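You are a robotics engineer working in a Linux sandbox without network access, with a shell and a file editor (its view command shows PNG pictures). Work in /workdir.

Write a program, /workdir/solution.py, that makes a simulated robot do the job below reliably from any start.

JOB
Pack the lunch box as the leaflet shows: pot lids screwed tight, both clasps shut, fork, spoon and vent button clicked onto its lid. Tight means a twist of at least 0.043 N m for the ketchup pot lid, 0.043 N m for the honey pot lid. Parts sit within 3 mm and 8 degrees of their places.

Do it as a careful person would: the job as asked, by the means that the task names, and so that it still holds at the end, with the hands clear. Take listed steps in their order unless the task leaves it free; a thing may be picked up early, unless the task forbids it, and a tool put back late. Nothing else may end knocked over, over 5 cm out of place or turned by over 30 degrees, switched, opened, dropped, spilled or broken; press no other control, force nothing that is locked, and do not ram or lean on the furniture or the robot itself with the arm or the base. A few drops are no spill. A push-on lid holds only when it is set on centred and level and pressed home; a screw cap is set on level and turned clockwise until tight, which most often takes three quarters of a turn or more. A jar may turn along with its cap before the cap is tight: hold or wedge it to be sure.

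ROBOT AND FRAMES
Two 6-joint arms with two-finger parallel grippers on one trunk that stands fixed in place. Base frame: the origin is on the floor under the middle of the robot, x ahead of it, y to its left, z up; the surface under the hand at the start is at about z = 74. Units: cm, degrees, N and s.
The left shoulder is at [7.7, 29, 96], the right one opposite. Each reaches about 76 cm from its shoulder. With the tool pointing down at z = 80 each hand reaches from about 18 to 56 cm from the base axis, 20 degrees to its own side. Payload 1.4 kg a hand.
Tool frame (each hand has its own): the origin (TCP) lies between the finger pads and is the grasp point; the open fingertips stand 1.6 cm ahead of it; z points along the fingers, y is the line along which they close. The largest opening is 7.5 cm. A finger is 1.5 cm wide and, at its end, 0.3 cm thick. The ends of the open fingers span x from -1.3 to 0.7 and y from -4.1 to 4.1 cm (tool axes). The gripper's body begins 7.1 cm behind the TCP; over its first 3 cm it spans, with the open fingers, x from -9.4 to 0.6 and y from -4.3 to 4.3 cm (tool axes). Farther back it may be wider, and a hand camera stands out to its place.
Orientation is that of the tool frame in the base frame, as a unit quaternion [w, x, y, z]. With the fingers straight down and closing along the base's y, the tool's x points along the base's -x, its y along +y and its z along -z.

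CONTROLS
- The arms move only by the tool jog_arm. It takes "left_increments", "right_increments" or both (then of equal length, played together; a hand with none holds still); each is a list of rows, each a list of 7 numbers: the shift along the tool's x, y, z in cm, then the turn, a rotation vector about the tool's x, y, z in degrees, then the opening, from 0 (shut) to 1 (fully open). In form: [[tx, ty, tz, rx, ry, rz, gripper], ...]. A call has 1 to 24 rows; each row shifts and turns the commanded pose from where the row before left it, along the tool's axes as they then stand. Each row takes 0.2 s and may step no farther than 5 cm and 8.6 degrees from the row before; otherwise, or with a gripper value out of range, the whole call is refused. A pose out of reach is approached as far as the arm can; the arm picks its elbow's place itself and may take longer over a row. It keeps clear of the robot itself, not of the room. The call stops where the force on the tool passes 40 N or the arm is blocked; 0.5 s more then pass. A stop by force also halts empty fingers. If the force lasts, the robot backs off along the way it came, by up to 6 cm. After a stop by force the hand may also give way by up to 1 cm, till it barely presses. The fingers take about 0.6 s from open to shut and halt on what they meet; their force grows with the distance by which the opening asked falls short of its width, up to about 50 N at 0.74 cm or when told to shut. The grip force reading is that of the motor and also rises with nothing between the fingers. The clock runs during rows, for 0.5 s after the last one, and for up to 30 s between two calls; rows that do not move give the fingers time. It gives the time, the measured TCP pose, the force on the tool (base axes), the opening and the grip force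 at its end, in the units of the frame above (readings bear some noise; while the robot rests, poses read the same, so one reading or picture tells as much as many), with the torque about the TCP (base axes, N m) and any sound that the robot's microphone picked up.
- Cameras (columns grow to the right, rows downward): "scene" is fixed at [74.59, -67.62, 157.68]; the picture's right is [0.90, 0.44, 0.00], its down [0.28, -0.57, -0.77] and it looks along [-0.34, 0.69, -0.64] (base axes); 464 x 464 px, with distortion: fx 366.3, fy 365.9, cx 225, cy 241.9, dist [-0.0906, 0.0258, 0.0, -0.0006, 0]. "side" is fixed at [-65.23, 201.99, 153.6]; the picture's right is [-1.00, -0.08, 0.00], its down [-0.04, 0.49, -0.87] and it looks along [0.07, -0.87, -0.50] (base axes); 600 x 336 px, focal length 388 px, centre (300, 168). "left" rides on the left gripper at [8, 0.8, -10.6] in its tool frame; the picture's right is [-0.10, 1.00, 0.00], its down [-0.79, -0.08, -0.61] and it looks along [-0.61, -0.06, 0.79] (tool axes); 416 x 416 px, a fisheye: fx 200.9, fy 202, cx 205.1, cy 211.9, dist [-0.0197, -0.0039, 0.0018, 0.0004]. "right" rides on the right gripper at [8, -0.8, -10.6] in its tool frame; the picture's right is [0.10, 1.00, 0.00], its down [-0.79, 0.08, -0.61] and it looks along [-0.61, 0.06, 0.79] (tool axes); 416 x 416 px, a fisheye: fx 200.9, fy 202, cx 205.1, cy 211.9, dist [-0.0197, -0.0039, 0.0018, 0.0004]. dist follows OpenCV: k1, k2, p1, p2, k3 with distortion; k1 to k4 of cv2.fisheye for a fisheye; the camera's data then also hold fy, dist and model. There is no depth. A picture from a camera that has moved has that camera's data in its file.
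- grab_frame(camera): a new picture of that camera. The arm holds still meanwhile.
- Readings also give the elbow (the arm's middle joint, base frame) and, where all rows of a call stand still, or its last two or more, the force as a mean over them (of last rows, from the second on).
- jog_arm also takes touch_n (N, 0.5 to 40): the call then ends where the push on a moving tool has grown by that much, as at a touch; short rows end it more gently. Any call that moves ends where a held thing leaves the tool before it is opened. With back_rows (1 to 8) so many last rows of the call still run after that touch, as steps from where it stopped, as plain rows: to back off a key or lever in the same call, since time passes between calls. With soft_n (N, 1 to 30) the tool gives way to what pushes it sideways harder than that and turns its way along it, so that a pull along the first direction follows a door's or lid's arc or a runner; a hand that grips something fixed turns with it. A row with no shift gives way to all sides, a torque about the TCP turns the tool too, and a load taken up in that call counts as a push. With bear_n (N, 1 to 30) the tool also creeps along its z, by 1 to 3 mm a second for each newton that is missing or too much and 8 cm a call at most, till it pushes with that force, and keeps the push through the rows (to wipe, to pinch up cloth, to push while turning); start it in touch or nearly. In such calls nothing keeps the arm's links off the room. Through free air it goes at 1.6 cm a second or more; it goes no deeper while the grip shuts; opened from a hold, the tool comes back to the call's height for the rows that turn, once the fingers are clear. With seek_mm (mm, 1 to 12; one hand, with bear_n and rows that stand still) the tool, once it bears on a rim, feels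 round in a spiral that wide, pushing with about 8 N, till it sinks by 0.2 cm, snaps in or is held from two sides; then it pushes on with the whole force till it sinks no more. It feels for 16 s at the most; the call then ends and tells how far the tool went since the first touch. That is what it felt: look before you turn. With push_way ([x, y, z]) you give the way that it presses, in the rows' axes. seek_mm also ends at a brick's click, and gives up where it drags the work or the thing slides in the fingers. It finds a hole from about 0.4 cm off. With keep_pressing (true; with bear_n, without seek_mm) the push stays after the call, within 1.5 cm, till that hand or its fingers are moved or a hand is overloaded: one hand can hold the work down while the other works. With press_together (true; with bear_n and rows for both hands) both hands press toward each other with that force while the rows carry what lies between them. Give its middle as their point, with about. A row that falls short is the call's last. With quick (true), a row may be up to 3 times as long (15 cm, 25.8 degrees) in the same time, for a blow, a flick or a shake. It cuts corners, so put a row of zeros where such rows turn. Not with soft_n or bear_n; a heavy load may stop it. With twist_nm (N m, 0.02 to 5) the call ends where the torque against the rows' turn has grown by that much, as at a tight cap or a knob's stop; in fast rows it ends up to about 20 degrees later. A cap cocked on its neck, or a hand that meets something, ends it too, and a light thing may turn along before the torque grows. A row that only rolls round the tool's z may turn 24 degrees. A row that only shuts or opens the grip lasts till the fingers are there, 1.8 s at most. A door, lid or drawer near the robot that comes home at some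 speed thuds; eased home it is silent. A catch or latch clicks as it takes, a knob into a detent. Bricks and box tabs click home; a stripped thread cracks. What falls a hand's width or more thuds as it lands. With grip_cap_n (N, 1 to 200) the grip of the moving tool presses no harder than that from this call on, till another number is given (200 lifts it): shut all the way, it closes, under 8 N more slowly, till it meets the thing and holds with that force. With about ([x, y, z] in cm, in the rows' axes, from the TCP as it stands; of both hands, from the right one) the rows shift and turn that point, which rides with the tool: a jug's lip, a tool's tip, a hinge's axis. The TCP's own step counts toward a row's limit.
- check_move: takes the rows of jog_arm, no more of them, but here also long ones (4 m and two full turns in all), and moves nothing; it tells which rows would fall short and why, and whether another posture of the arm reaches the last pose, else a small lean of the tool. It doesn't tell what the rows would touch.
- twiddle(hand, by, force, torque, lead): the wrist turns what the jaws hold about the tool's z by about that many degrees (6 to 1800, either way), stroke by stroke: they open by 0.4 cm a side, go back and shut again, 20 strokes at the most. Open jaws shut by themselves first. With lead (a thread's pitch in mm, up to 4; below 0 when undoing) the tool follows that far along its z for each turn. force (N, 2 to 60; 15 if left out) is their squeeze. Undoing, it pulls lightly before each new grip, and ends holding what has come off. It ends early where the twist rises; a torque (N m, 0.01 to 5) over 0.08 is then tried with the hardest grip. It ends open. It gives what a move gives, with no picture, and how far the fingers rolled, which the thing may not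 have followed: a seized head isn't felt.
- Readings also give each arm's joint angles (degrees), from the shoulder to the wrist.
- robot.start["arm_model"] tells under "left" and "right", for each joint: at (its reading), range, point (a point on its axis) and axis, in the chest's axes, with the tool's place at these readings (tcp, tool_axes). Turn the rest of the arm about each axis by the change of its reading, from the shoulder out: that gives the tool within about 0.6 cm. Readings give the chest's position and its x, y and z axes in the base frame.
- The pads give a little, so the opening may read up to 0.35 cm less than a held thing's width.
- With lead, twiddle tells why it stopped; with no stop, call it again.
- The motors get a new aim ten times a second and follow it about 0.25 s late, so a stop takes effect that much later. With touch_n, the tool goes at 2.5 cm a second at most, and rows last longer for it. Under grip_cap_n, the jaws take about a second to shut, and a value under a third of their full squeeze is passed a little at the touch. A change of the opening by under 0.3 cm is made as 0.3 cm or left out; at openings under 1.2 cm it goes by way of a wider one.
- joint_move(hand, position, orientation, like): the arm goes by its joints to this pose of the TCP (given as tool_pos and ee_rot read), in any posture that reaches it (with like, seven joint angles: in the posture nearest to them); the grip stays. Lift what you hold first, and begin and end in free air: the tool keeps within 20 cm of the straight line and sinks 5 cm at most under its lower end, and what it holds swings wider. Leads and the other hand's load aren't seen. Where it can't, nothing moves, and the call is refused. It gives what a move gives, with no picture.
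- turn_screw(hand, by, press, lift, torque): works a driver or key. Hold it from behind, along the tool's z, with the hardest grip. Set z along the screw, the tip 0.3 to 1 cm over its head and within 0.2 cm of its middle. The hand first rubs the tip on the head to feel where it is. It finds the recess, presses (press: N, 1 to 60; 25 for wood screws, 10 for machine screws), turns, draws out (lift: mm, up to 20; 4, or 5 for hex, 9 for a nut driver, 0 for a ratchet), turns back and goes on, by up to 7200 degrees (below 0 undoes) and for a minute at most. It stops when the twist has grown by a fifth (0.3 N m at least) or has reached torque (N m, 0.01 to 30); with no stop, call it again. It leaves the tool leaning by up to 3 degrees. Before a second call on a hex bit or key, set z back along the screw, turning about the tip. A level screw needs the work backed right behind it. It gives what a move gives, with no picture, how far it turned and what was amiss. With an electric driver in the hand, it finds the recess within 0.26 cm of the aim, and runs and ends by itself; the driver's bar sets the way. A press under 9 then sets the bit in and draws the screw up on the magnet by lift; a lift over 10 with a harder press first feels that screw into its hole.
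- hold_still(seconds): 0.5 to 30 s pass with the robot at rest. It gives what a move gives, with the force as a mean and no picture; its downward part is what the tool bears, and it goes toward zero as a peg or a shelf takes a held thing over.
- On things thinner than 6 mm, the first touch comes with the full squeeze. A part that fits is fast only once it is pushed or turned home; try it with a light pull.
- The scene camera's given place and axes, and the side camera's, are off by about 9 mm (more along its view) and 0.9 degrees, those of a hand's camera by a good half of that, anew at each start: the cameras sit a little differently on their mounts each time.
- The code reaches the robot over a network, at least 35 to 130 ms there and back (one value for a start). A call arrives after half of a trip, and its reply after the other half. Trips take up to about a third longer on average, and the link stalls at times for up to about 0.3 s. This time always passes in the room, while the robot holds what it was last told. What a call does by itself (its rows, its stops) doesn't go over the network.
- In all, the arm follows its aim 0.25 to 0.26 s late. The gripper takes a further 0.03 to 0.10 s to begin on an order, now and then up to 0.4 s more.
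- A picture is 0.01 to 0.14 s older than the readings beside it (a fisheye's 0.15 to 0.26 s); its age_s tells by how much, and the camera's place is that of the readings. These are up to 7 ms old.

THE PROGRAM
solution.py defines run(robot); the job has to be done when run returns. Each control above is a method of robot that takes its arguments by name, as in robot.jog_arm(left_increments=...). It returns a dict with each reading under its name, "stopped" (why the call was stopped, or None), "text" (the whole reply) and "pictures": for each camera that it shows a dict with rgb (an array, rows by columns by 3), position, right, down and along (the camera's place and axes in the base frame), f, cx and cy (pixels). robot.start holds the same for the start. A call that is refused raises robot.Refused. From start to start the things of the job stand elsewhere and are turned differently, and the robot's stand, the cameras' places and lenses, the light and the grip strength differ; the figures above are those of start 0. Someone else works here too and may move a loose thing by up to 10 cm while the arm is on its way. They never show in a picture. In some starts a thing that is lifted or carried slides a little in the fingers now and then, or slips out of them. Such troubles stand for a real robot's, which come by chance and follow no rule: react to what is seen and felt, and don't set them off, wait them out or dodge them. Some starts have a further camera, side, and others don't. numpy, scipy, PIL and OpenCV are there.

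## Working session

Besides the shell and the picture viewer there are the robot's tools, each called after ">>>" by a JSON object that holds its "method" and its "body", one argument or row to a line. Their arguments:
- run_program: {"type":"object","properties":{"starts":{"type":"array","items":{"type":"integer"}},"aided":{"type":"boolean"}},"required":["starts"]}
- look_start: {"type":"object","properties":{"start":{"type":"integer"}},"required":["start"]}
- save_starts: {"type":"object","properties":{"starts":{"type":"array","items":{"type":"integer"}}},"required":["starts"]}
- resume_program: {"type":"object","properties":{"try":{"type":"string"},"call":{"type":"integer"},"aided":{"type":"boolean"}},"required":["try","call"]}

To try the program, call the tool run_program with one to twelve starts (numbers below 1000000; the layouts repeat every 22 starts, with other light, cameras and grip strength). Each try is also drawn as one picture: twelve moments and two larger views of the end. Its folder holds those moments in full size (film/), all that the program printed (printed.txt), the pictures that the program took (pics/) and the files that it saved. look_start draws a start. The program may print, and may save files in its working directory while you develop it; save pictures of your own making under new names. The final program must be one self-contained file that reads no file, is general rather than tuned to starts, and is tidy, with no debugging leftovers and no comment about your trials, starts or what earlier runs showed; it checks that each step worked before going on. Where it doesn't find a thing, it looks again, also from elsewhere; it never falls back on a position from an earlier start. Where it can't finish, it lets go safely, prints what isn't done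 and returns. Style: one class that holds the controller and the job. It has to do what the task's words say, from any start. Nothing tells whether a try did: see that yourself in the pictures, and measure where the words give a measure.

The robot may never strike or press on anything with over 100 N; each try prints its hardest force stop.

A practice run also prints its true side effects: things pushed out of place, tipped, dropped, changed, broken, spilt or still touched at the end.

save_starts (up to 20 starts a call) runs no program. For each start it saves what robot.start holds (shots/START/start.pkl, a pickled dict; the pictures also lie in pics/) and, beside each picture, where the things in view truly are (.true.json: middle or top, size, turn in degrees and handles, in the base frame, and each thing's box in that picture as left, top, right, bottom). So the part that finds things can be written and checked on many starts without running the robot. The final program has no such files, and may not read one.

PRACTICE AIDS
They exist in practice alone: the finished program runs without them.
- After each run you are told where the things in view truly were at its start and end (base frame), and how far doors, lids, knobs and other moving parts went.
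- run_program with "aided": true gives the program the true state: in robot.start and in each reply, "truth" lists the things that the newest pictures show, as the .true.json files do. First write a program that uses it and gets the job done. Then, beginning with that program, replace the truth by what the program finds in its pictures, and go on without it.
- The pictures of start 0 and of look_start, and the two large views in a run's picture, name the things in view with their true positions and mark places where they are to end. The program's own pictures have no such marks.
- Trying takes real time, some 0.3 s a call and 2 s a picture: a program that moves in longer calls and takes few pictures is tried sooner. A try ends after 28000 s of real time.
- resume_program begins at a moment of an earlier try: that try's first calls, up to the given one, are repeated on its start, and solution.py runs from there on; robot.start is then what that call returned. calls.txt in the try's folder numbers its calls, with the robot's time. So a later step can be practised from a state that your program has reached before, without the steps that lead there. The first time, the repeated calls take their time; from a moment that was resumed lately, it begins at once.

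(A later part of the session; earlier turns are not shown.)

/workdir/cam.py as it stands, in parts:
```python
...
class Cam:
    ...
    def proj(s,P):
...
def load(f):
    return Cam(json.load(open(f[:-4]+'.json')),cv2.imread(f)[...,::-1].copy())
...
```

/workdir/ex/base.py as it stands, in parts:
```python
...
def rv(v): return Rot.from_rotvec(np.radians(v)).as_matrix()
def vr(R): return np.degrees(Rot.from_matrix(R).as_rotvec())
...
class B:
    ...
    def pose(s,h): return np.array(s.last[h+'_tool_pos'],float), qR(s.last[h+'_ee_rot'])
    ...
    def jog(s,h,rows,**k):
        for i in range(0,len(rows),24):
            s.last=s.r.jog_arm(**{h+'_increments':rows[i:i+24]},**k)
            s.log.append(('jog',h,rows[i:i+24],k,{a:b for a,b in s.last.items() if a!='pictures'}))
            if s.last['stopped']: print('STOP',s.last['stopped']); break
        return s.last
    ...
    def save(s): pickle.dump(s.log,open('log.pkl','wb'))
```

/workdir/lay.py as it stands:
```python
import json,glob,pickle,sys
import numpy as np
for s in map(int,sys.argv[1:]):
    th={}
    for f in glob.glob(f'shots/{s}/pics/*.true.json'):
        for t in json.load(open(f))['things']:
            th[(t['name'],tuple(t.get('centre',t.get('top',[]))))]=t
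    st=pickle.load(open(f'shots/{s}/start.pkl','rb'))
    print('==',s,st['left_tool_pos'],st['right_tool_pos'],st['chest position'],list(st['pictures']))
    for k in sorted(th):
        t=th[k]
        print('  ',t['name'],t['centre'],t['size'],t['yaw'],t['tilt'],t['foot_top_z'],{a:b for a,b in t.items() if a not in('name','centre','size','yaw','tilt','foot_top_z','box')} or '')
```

>>> {"method": "run_program", "body": {
  "starts": [0]
}}

```text
start 0: the program ran to its end; ended at 45 s after 50 calls; force stops 0; side effects: none; picture: runs/005_start0/film.png
truly, at the start (base frame, cm): lunch box middle [50.6, 1.6, 77.6], turned -96.0 degrees; divider middle [51.0, -15.3, 77.5], turned -88.0 degrees; divider middle [51.2, -19.7, 77.5], turned -88.0 degrees; ice pack middle [48.3, -29.3, 75.5], turned -177.0 degrees; egg bread finger middle [58.5, -28.2, 75.6], turned -102.0 degrees; egg bread finger middle [41.5, -28.1, 75.6], turned 163.0 degrees; pink snack cup middle [30.5, 4.2, 76.1], turned -113.0 degrees; purple snack cup middle [28.2, -10.7, 76.1], turned 140.0 degrees; cherry tomato middle [38.7, -13.9, 76.2], turned -88.0 degrees; round cheese middle [53.8, 19.1, 75.8], turned -90.0 degrees; ketchup pot middle [38.5, 21.8, 76.5], turned 92.0 degrees; honey pot middle [25.4, 36.5, 76.5], turned 170.0 degrees; lunch box lid middle [45.6, 33.3, 76.2], turned 2.0 degrees; ketchup pot lid middle [23.6, 29.4, 75.2], turned -61.0 degrees; honey pot lid middle [26.3, 45.4, 74.6], turned 23.0 degrees; lunch fork middle [37.5, 12.6, 75.3], turned -88.0 degrees
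truly, at the end (base frame, cm): lunch box middle [50.6, 1.6, 77.6], turned -96.0 degrees; divider middle [51.0, -15.3, 77.5], turned -88.0 degrees; divider middle [51.2, -19.7, 77.5], turned -88.0 degrees; ice pack middle [48.3, -29.3, 75.5], turned -177.0 degrees; egg bread finger middle [58.5, -28.2, 75.6], turned -102.0 degrees; egg bread finger middle [41.5, -28.1, 75.6], turned 163.0 degrees; pink snack cup middle [30.5, 4.2, 76.1], turned -113.0 degrees; purple snack cup middle [28.2, -10.7, 76.1], turned 140.0 degrees; cherry tomato middle [38.7, -13.9, 76.2], turned -88.0 degrees; round cheese middle [53.8, 19.1, 75.8], turned -90.0 degrees; ketchup pot middle [38.5, 21.8, 76.5], turned 92.0 degrees; honey pot middle [25.4, 36.5, 76.5], turned 170.0 degrees; lunch box lid middle [45.6, 33.3, 76.2], turned 2.0 degrees; ketchup pot lid middle [23.6, 29.4, 75.2], turned -61.0 degrees; honey pot lid middle [26.3, 45.4, 74.6], turned 23.0 degrees; lunch fork middle [37.5, 12.6, 75.3], turned -88.0 degrees
8 -1.14  1.91] [-0.03 -0.31  0.77] F [-7.1, -0.4, -1.6] J [1.3, 61.7, 0.0, 19.9, 40.1, 91.7, 1.1] t 5.7
left go [75.79 22.   99.72] err [-2.97  6.45  1.2 ] [-0.01  0.36  0.26] F [-4.1, 0.4, 0.7] J [1.7, 63.7, 0.0, 17.2, 41.5, 91.6, 1.0] t 7.7
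left go [75.27 14.   99.72] err [-2.5  13.54  1.26] [ 0.16  0.26 -0.04] F [1.2, 0.7, 1.4] J [2.6, 62.9, 0.0, 18.8, 40.6, 92.2, 1.2] t 9.6
left go [74.75  6.   99.72] err [-2.   18.67  0.86] [0.51 0.32 8.43] F [-1.7, -0.1, 0.6] J [5.3, 64.3, 0.0, 16.7, 41.4, 93.4, 1.6] t 11.8
left go [70.6   6.   92.88] err [ 1.11 10.81  4.42] [-0.51 -4.79  4.77] F [1.4, 0.7, 1.1] J [12.6, 65.7, 0.0, 19.9, 39.9, 96.0, 4.1] t 14.5
left go [71.12 14.   92.88] err [0.16 1.88 2.76] [-0.2  -3.03 -3.64] F [6.3, -0.9, 1.3] J [13.8, 66.6, 0.0, 20.5, 40.2, 98.2, 6.3] t 16.5
left go [71.64 22.   92.88] err [-0.27 -0.08 -1.23] [0.17 1.23 0.71] F [13.3, -2.7, 1.6] J [8.4, 64.8, 0.0, 30.8, 36.0, 96.9, 5.9] t 18.8
left go [72.16 30.   92.88] err [ 0.06 -0.07  0.8 ] [-0.15 -0.57  0.31] F [-13.6, -1.2, -2.0] J [0.1, 63.6, 0.0, 29.7, 36.2, 90.2, 0.4] t 21.1
left go [68.53 30.   86.89] err [ 0.05  0.07 -0.94] [ 0.29  0.48 -0.14] F [15.6, 0.0, 0.2] J [0.0, 62.8, 0.0, 42.8, 34.9, 90.1, -0.3] t 23.5
left go [68.01 22.   86.89] err [0.12 0.35 0.1 ] [-0.42  0.12 -0.52] F [14.4, -1.1, 0.4] J [7.8, 62.3, 0.0, 41.5, 36.5, 94.4, 5.8] t 25.8
left go [67.49 14.   86.89] err [-0.1   0.14  0.57] [ 0.25 -0.6  -0.03] F [-14.9, 4.4, -2.3] J [16.4, 67.5, 0.0, 30.4, 42.6, 100.7, 12.4] t 28.1
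left go [66.97  6.   86.89] err [0.23 4.61 0.61] [-0.24 -1.35  6.3 ] F [-9.4, 4.1, 0.7] J [19.4, 72.2, 0.0, 21.4, 46.1, 100.3, 12.0] t 30.2
left go [ 50.  20. 103.] err [ 0.52 -0.6   0.07] [-0.16  0.44 -0.81] F [7.0, -2.4, 3.4] J [16.2, 11.3, 0.0, 89.1, 36.0, 100.6, 11.2] t 33.4
left go [ 28.  32. 102.] err [-0.03  0.37  0.09] [0.92 0.34 0.46] F [5.4, -0.1, 3.4] J [-4.7, -0.7, 0.0, 96.0, 85.0, 90.9, -4.2] t 35.4
right go [ 50.  -5. 103.] err [-0.71 -0.19  0.93] [0.4  0.44 0.54] F [-6.7, -5.5, -4.4] J [35.3, 25.0, 0.0, 68.0, 47.9, 113.3, 26.6] t 37.8
right go [74.23 -2.   99.72] err [-10.38  -1.15   1.68] [-0.7   4.96 -6.62] F [-0.9, 0.0, 0.6] J [28.1, 59.8, 0.0, 19.9, 48.9, 105.4, 12.4] t 39.5
right go [70.08 -2.   92.88] err [-5.57 -0.84  8.01] [ 1.49 -3.47 -5.79] F [-3.7, -1.2, -0.6] J [27.8, 61.9, 0.0, 17.5, 48.2, 104.5, 11.8] t 41.5
right go [66.45 -2.   86.89] err [-1.63 -0.92 11.3 ] [  3.03 -10.93  -4.84] F [-5.7, -2.2, -1.5] J [27.3, 64.1, 0.0, 18.1, 47.7, 102.9, 11.2] t 43.6
```

```bash
cd /workdir; python3 -c "
from cam import *
import glob
up=np.array([15.7,0,25.9]); up/=np.linalg.norm(up)
fs=sorted(glob.glob('runs/005_start0/pics/*t.png'))[2:]
Y,S=np.meshgrid(np.arange(39,-10,-0.03),np.arange(33,-2,-0.03))
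P=np.stack([63.8+(Y+6.3)*0.065,Y,74.3+0*Y],-1)+up*S[...,None]
for i,f in enumerate(fs):
    c=load(f); uv=c.proj(P).astype(np.float32)
    im=cv2.remap(c.rgb[...,::-1],uv[...,0],uv[...,1],cv2.INTER_CUBIC)
    cv2.imwrite(f'v/leaf{i}.png',im); print(i,f,c.p)
"
```

```text
0 runs/005_start0/pics/006_left.png [ 59.44  29.49 100.5 ]
1 runs/005_start0/pics/009_left.png [59.61 29.16 99.86]
2 runs/005_start0/pics/012_left.png [59.59 28.31 99.85]
3 runs/005_start0/pics/016_left.png [59.57 25.72 99.49]
4 runs/005_start0/pics/019_left.png [58.6  18.76 96.83]
5 runs/005_start0/pics/023_left.png [58.05 17.44 95.4 ]
6 runs/005_start0/pics/026_left.png [58.19 22.62 92.57]
7 runs/005_start0/pics/030_left.png [59.05 30.71 93.85]
8 runs/005_start0/pics/033_left.png [55.68 30.87 88.88]
9 runs/005_start0/pics/036_left.png [55.2  23.12 89.95]
10 runs/005_start0/pics/040_left.png [54.38 14.79 90.27]
11 runs/005_start0/pics/043_left.png [54.16 12.19 89.99]
12 runs/005_start0/pics/051_right.png [ 51.21  -5.85 102.39]
13 runs/005_start0/pics/054_right.png [ 51.63  -5.86 100.78]
14 runs/005_start0/pics/058_right.png [52.01 -6.2  98.62]
```

View /workdir/v/leaf1.png

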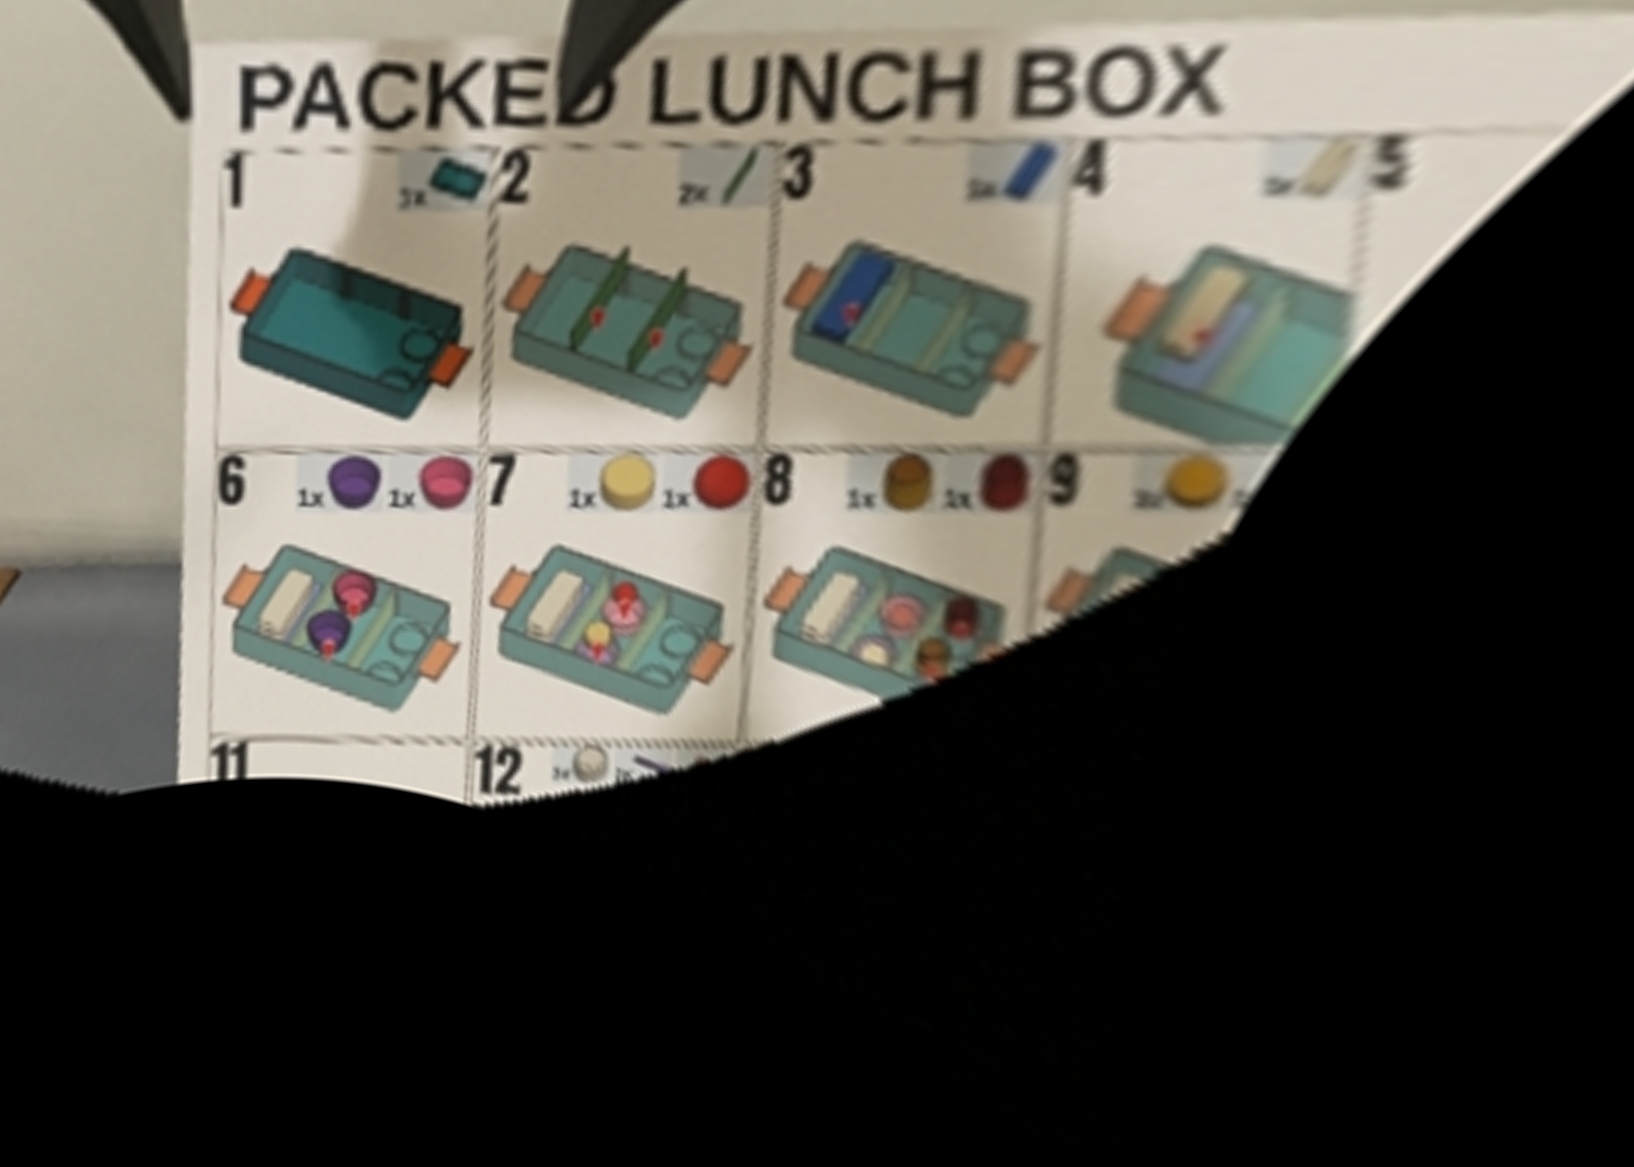

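View /workdir/v/leaf4.png

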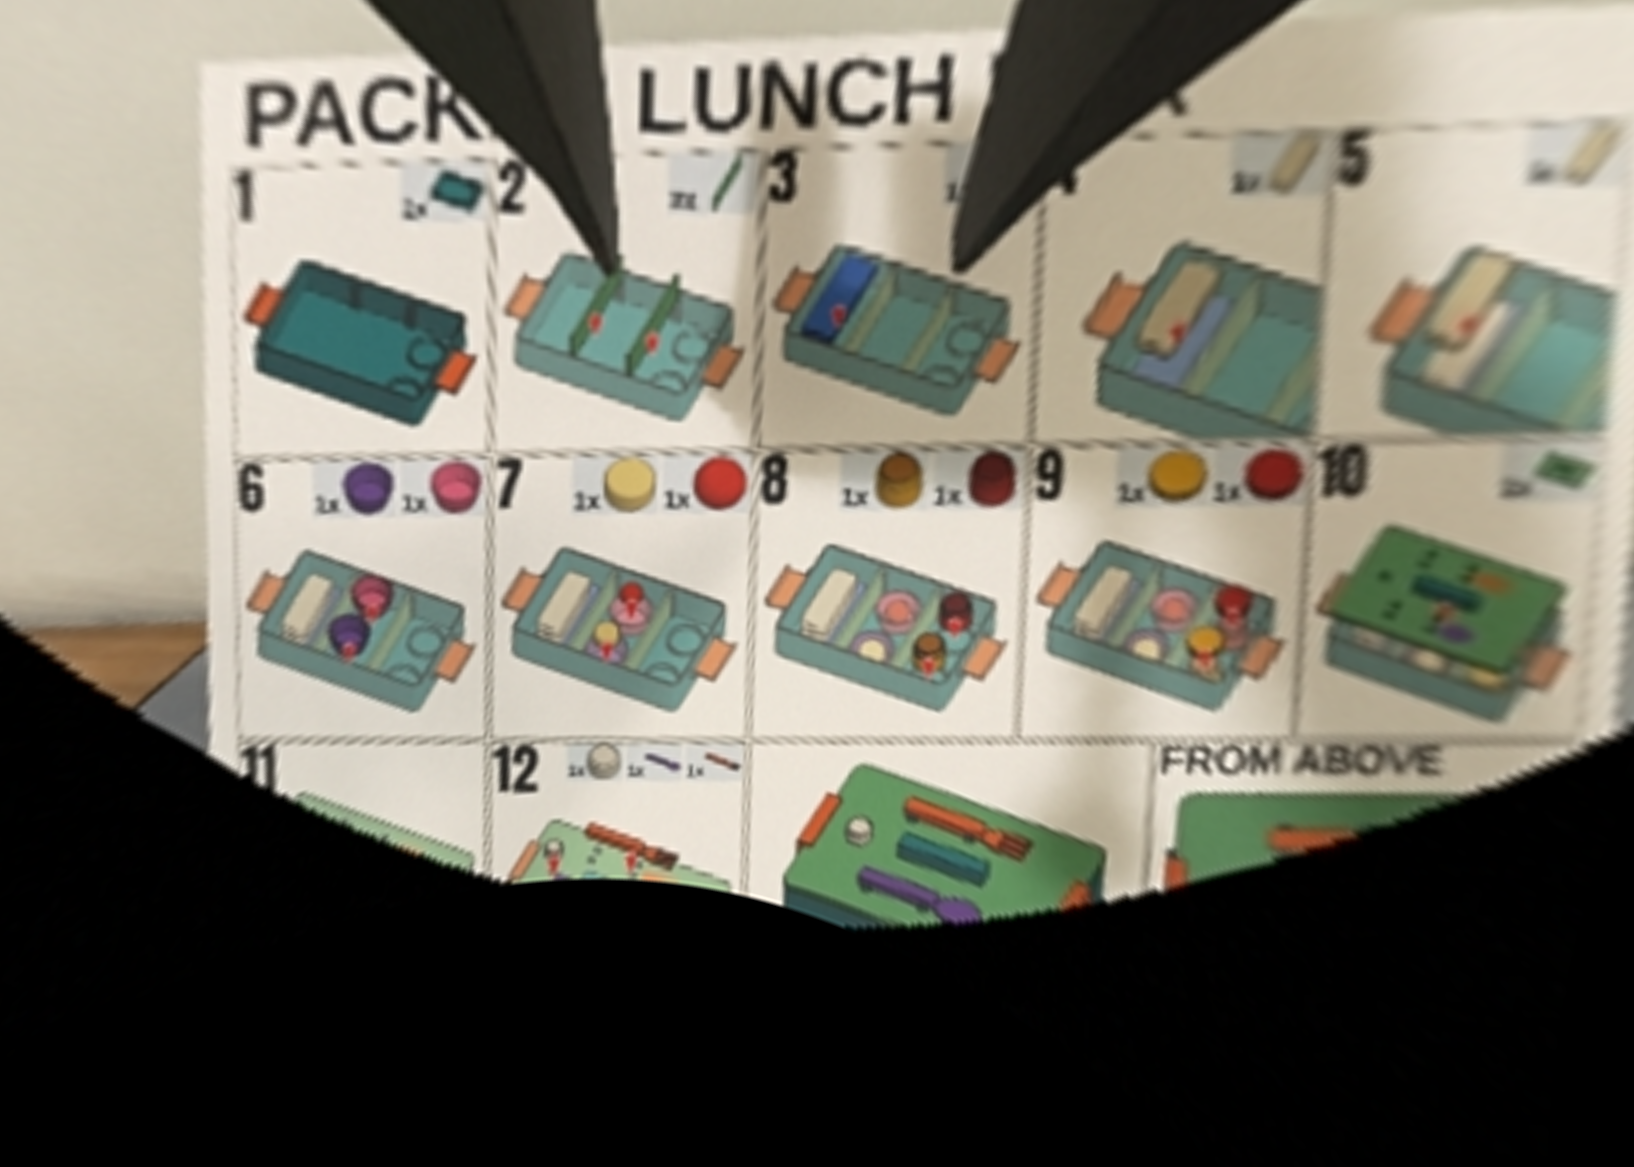

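View /workdir/v/leaf12.png

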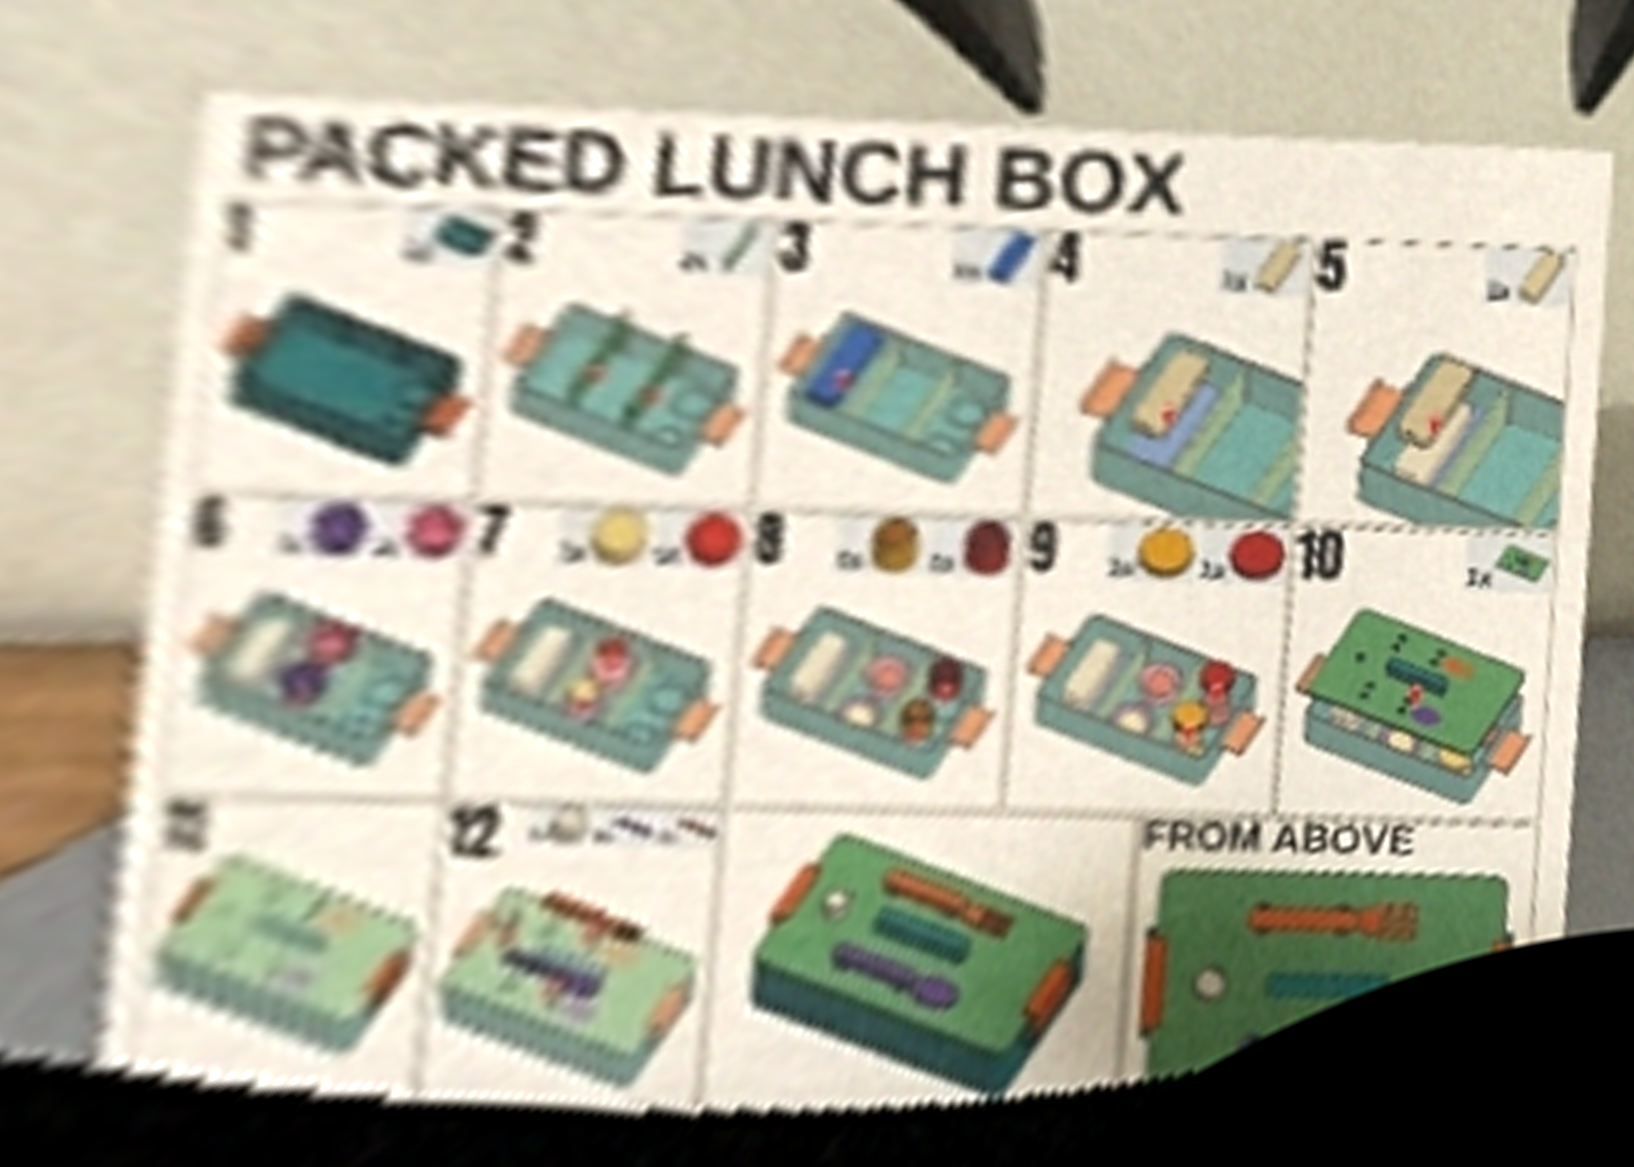

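View /workdir/v/leaf11.png

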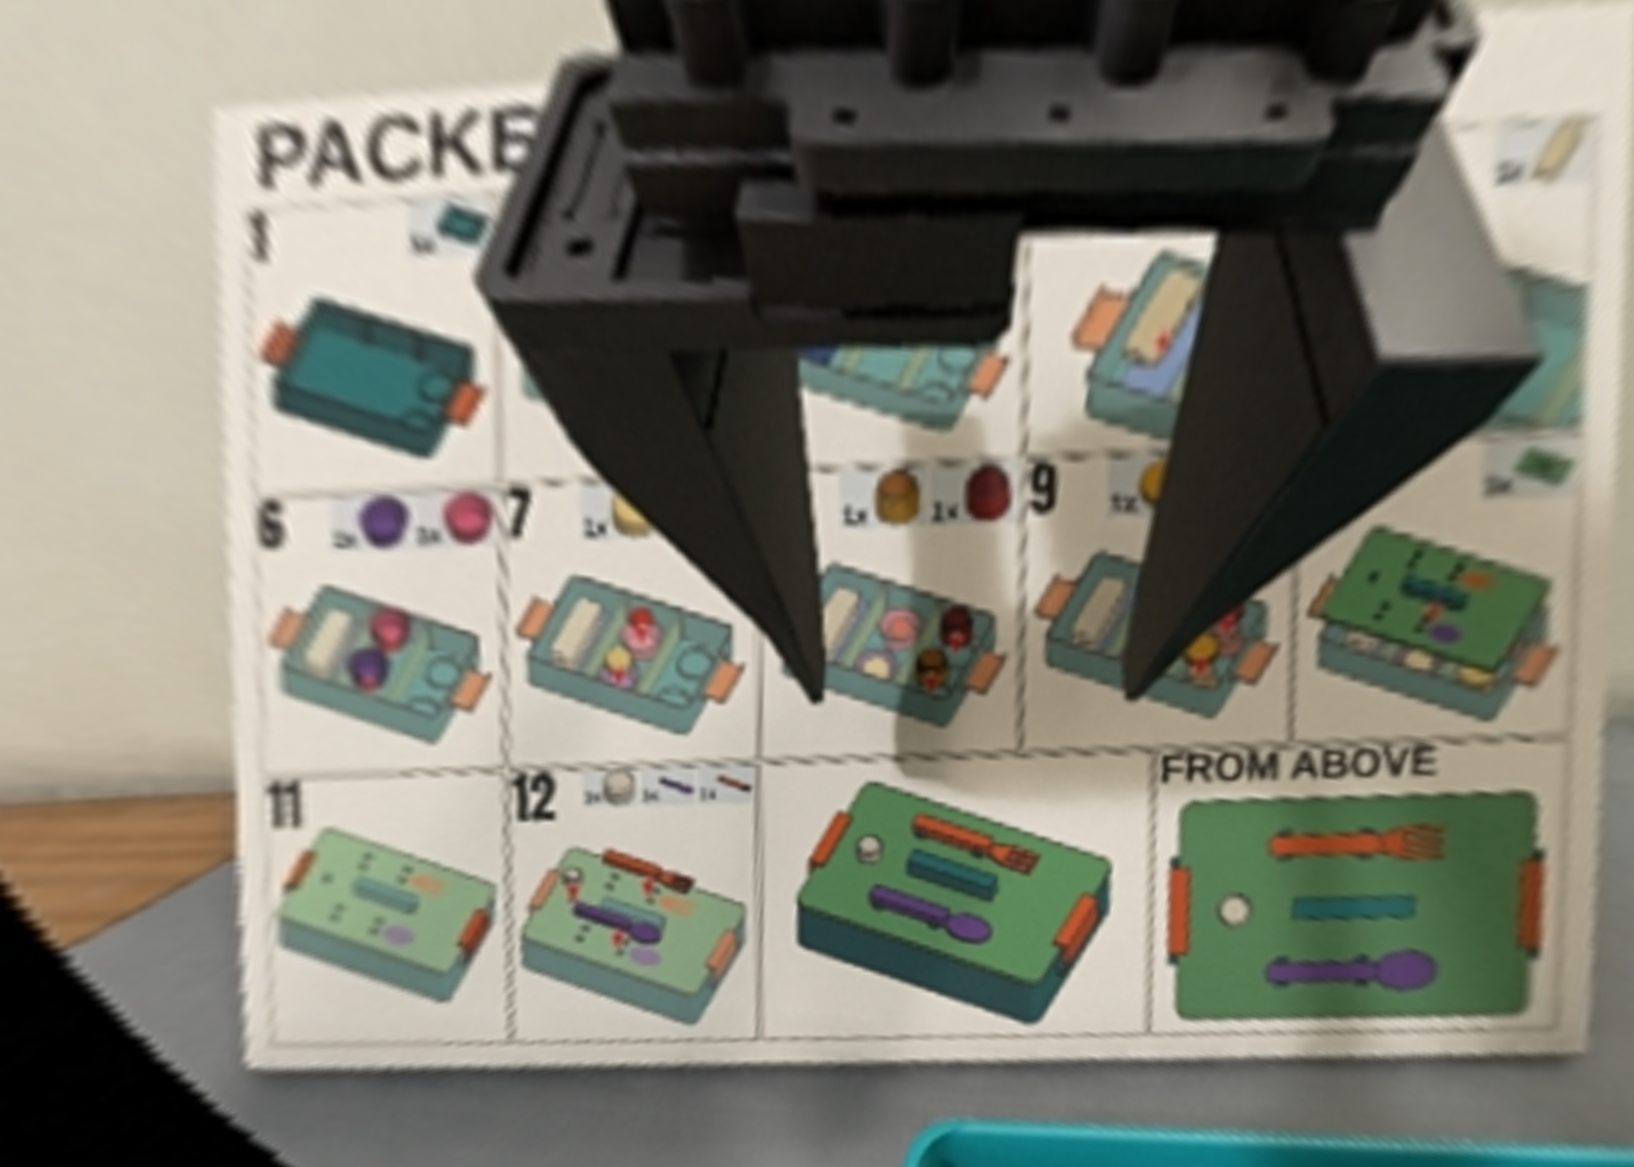

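View /workdir/v/leaf8.png

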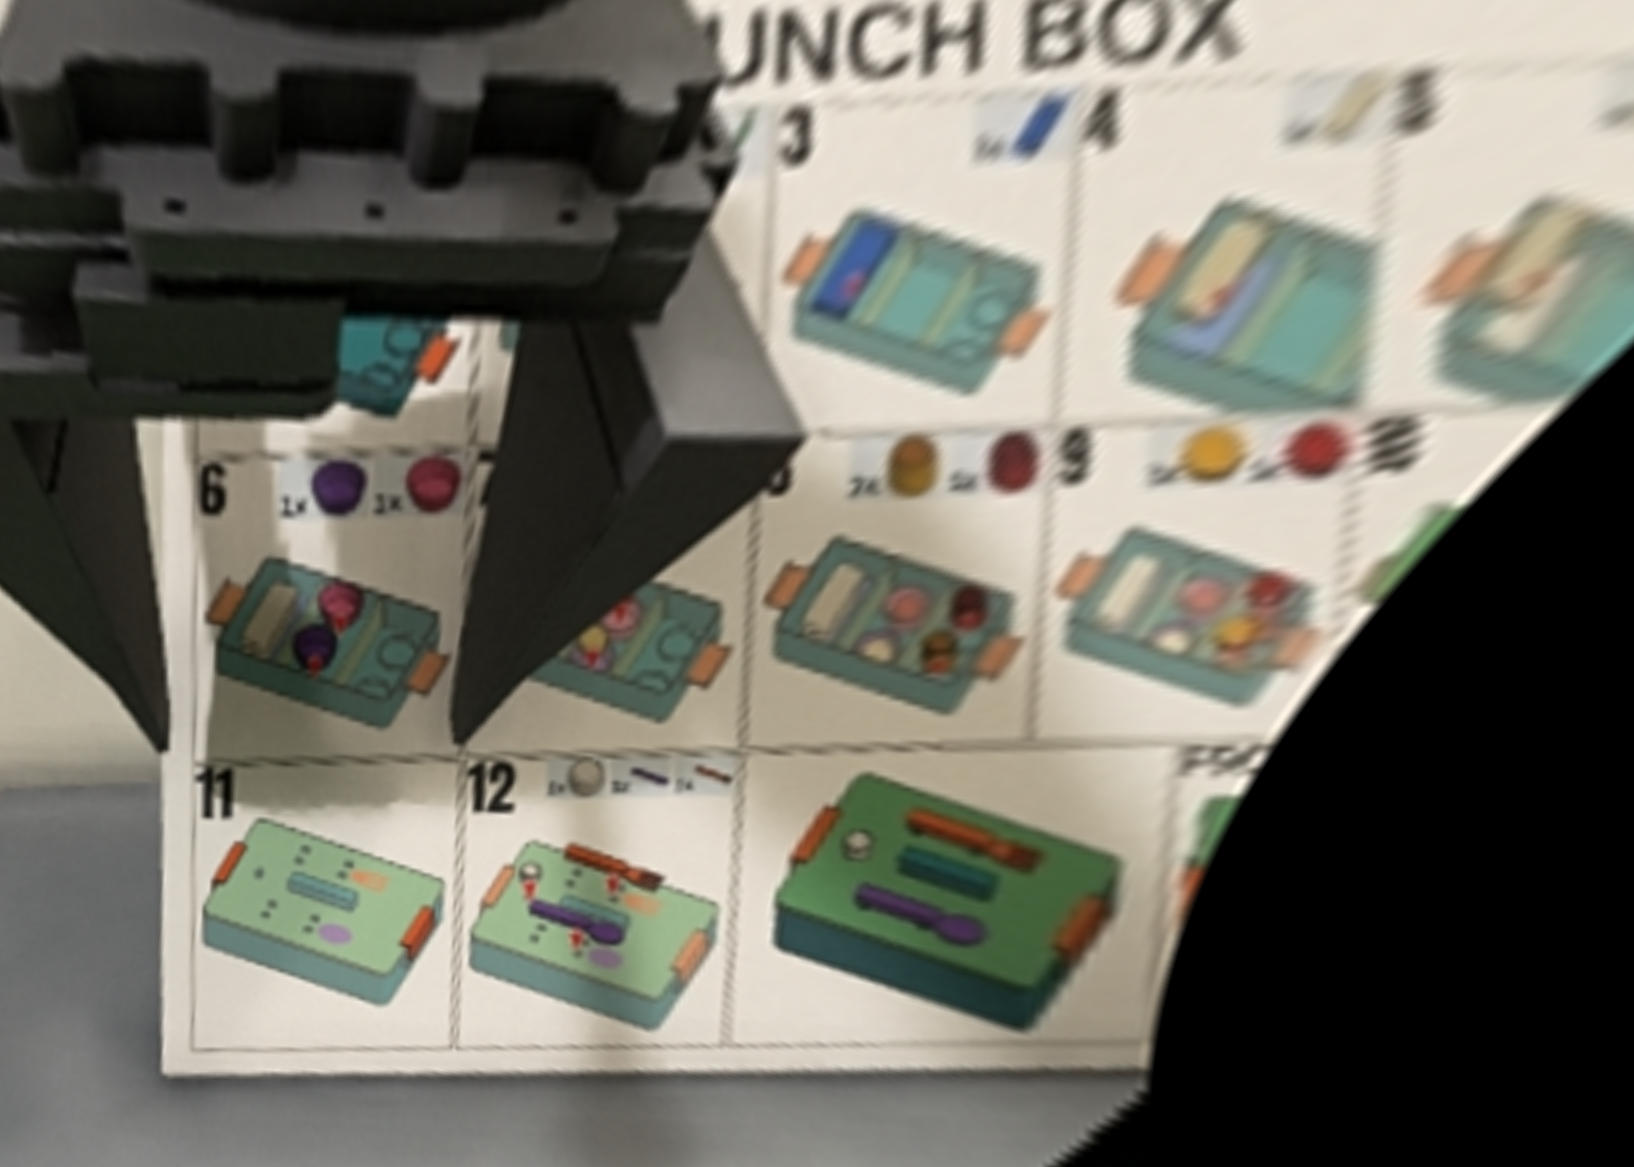

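```bash
cd /workdir
cat ex/base.py > solution.py; cat >> solution.py <<'E'
def run(robot):
    b=B(robot)
    h='right'
    cp,cR=b.pose(h)
    def mv(d,w=(0,0,0),n=1,g=1.,wait=0,**k):
        nonlocal cp,cR
        p=cp+np.array(d,float); R=rv(w)@cR
        rows=b.rows(cp,cR,p,R,g,n=n)+[[0,0,0,0,0,0,g]]*wait
        b.jog(h,rows,**k); cp,cR=p,R
        p1,R1=b.pose(h); print('mv',d,w,n,wait,k,'err',p1-cp,vr(R1@cR.T),'F',b.last[h+'_wrist_force'],b.last[h+'_torque'],'w',b.last[h+'_width'],b.last['clock'])
    mv([0,0,0])
    mv([15,-6,-8],n=6)
    for i in range(3): mv([0,0,0])
    robot.hold_still(seconds=3)
    mv([0,0,0])
    for i in range(6): mv([0.1,0,0])
    for i in range(6): mv([-0.1,0,0])
    for i in range(6): mv([0,0.1,0])
    for i in range(6): mv([0,-0.1,0])
    for i in range(6): mv([0,0,0.1])
    for i in range(6): mv([0,0,-0.1])
    for i in range(4): mv([0,0,0.5])
    for i in range(4): mv([0,0,-0.5])
    for i in range(4): mv([0,0,0],[0,0,0.5])
    for i in range(4): mv([0,0,0],[0,0,-0.5])
    for i in range(4): mv([0,0,0],[0,0.5,0])
    for i in range(4): mv([0,0,0],[0,-0.5,0])
    mv([0,0,10],n=3); mv([0,0,-10],n=3)
    mv([0,0,10],n=10,wait=4); mv([0,0,-10],n=10,wait=4)
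    mv([0,10,0],n=10,wait=4); mv([0,-10,0],n=10,wait=4)
    mv([5,0,0],n=10,wait=4); mv([-5,0,0],n=10,wait=4)
    print(b.last['text'])
    r=robot.check_move(right_increments=[[-30,0,0,0,0,0,1]]); print(r)
    r=robot.check_move(right_increments=[[-5,0,0,0,0,0,1]]*6); print(r)
    print(dir(robot))
    b.save()
E
```

```text
(no output)
```

>>> {"method": "run_program", "body": {
  "starts": [0]
}}

```text
start 0: the program ran to its end; ended at 79 s after 77 calls; force stops 0; side effects: none; picture: runs/006_start0/film.png
truly, at the start (base frame, cm): lunch box middle [50.6, 1.6, 77.6], turned -96.0 degrees; divider middle [51.0, -15.3, 77.5], turned -88.0 degrees; divider middle [51.2, -19.7, 77.5], turned -88.0 degrees; ice pack middle [48.3, -29.3, 75.5], turned -177.0 degrees; egg bread finger middle [58.5, -28.2, 75.6], turned -102.0 degrees; egg bread finger middle [41.5, -28.1, 75.6], turned 163.0 degrees; pink snack cup middle [30.5, 4.2, 76.1], turned -113.0 degrees; purple snack cup middle [28.2, -10.7, 76.1], turned 140.0 degrees; cherry tomato middle [38.7, -13.9, 76.2], turned -88.0 degrees; round cheese middle [53.8, 19.1, 75.8], turned -90.0 degrees; ketchup pot middle [38.5, 21.8, 76.5], turned 92.0 degrees; honey pot middle [25.4, 36.5, 76.5], turned 170.0 degrees; lunch box lid middle [45.6, 33.3, 76.2], turned 2.0 degrees; ketchup pot lid middle [23.6, 29.4, 75.2], turned -61.0 degrees; honey pot lid middle [26.3, 45.4, 74.6], turned 23.0 degrees; lunch fork middle [37.5, 12.6, 75.3], turned -88.0 degrees
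truly, at the end (base frame, cm): lunch box middle [50.6, 1.6, 77.6], turned -96.0 degrees; divider middle [51.0, -15.3, 77.5], turned -88.0 degrees; divider middle [51.2, -19.7, 77.5], turned -88.0 degrees; ice pack middle [48.3, -29.3, 75.5], turned -177.0 degrees; egg bread finger middle [58.5, -28.2, 75.6], turned -102.0 degrees; egg bread finger middle [41.5, -28.1, 75.6], turned 163.0 degrees; pink snack cup middle [30.5, 4.2, 76.1], turned -113.0 degrees; purple snack cup middle [28.2, -10.7, 76.1], turned 140.0 degrees; cherry tomato middle [38.7, -13.9, 76.2], turned -88.0 degrees; round cheese middle [53.8, 19.1, 75.8], turned -90.0 degrees; ketchup pot middle [38.5, 21.8, 76.5], turned 92.0 degrees; honey pot middle [25.4, 36.5, 76.5], turned 170.0 degrees; lunch box lid middle [45.6, 33.3, 76.2], turned 2.0 degrees; ketchup pot lid middle [23.6, 29.4, 75.2], turned -61.0 degrees; honey pot lid middle [26.3, 45.4, 74.6], turned 23.0 degrees; lunch fork middle [37.5, 12.6, 75.3], turned -88.0 degrees
.6, -1.2] [0.06, -0.02, 0.04] w 7.49 69.0
mv [0, -10, 0] (0, 0, 0) 10 4 {} err [-0.19  0.02 -3.28] [-0.11  0.69 -0.11] F [6.4, 2.3, -0.4] [-0.01, 0.06, -0.03] w 7.49 72.4
mv [5, 0, 0] (0, 0, 0) 10 4 {} err [-0.23  0.06 -2.49] [ 0.23 -0.69 -0.11] F [-8.9, -0.8, -2.2] [-0.01, -0.01, -0.05] w 7.49 75.8
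mv [-5, 0, 0] (0, 0, 0) 10 4 {} err [-0.13 -0.3  -3.32] [-0.12  0.69  0.23] F [7.0, 0.1, 0.2] [-0.01, 0.09, 0.07] w 7.49 79.1
clock: 79.1
left_tool_pos: [30.63, 12.99, 100.3]
left_ee_rot: [0.0, 0.002, 1.0, -0.004]
left_wrist_force: [-0.7, 0.3, 0.7]
left_mean force: [0.28, -0.24, -0.3]
left_torque: [0.02, 0.0, 0.0]
left_width: 7.49
left_grasp_force: 0.2
left_joint angles: [30.2, 14.2, 0.0, 83.3, 82.2, 89.6, 29.9]
left_elbow: [13.3, 25.69, 121.61]
right_tool_pos: [45.51, -20.34, 86.41]
right_ee_rot: [0.003, -0.004, 1.0, 0.0]
right_wrist_force: [7.0, 0.1, 0.2]
right_mean force: [7.43, 0.95, 0.16]
right_torque: [-0.01, 0.09, 0.07]
right_width: 7.49
right_grasp_force: 0.1
right_joint angles: [12.5, 43.1, 0.0, 71.7, 64.9, 90.1, 12.0]
right_elbow: [25.6, -25.69, 115.32]
right joints allow a turn about the tool's z of: [110.0, -130.0]
chest position: [0.01, -0.01, 96.01]
chest axes: [[1.0, 0.0, 0.0], [0.0, 1.0, 0.0], [0.0, 0.0, 1.0]]
{'stopped': None, 'text': 'right hand would fall short: row 1 (row 1: joint 4 at its end (1 is at the shoulder); short by 23.1 cm and 0.0 degrees; no clear posture reaches the last pose from here)', 'right hand would fall short': 'row 1 (row 1: joint 4 at its end (1 is at the shoulder); short by 23.1 cm and 0.0 degrees; no clear posture reaches the last pose from here)', 'pictures': {}}
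{'stopped': None, 'text': 'right hand would fall short: row 2, 3, 4, 5, 6 (row 2: joint 4 at its end (1 is at the shoulder); short by 3.1 cm and 0.0 degrees; no clear posture reaches the last pose from here)', 'right hand would fall short': 'row 2, 3, 4, 5, 6 (row 2: joint 4 at its end (1 is at the shoulder); short by 3.1 cm and 0.0 degrees; no clear posture reaches the last pose from here)', 'pictures': {}}
['Refused', '__class__', '__delattr__', '__dict__', '__dir__', '__doc__', '__eq__', '__firstlineno__', '__format__', '__ge__', '__getattr__', '__getattribute__', '__getstate__', '__gt__', '__hash__', '__init__', '__init_subclass__', '__le__', '__lt__', '__module__', '__ne__', '__new__', '__reduce__', '__reduce_ex__', '__repr__', '__setattr__', '__sizeof__', '__static_attributes__', '__str__', '__subclasshook__', '__weakref__', '_answer', '_n', 'start']
```

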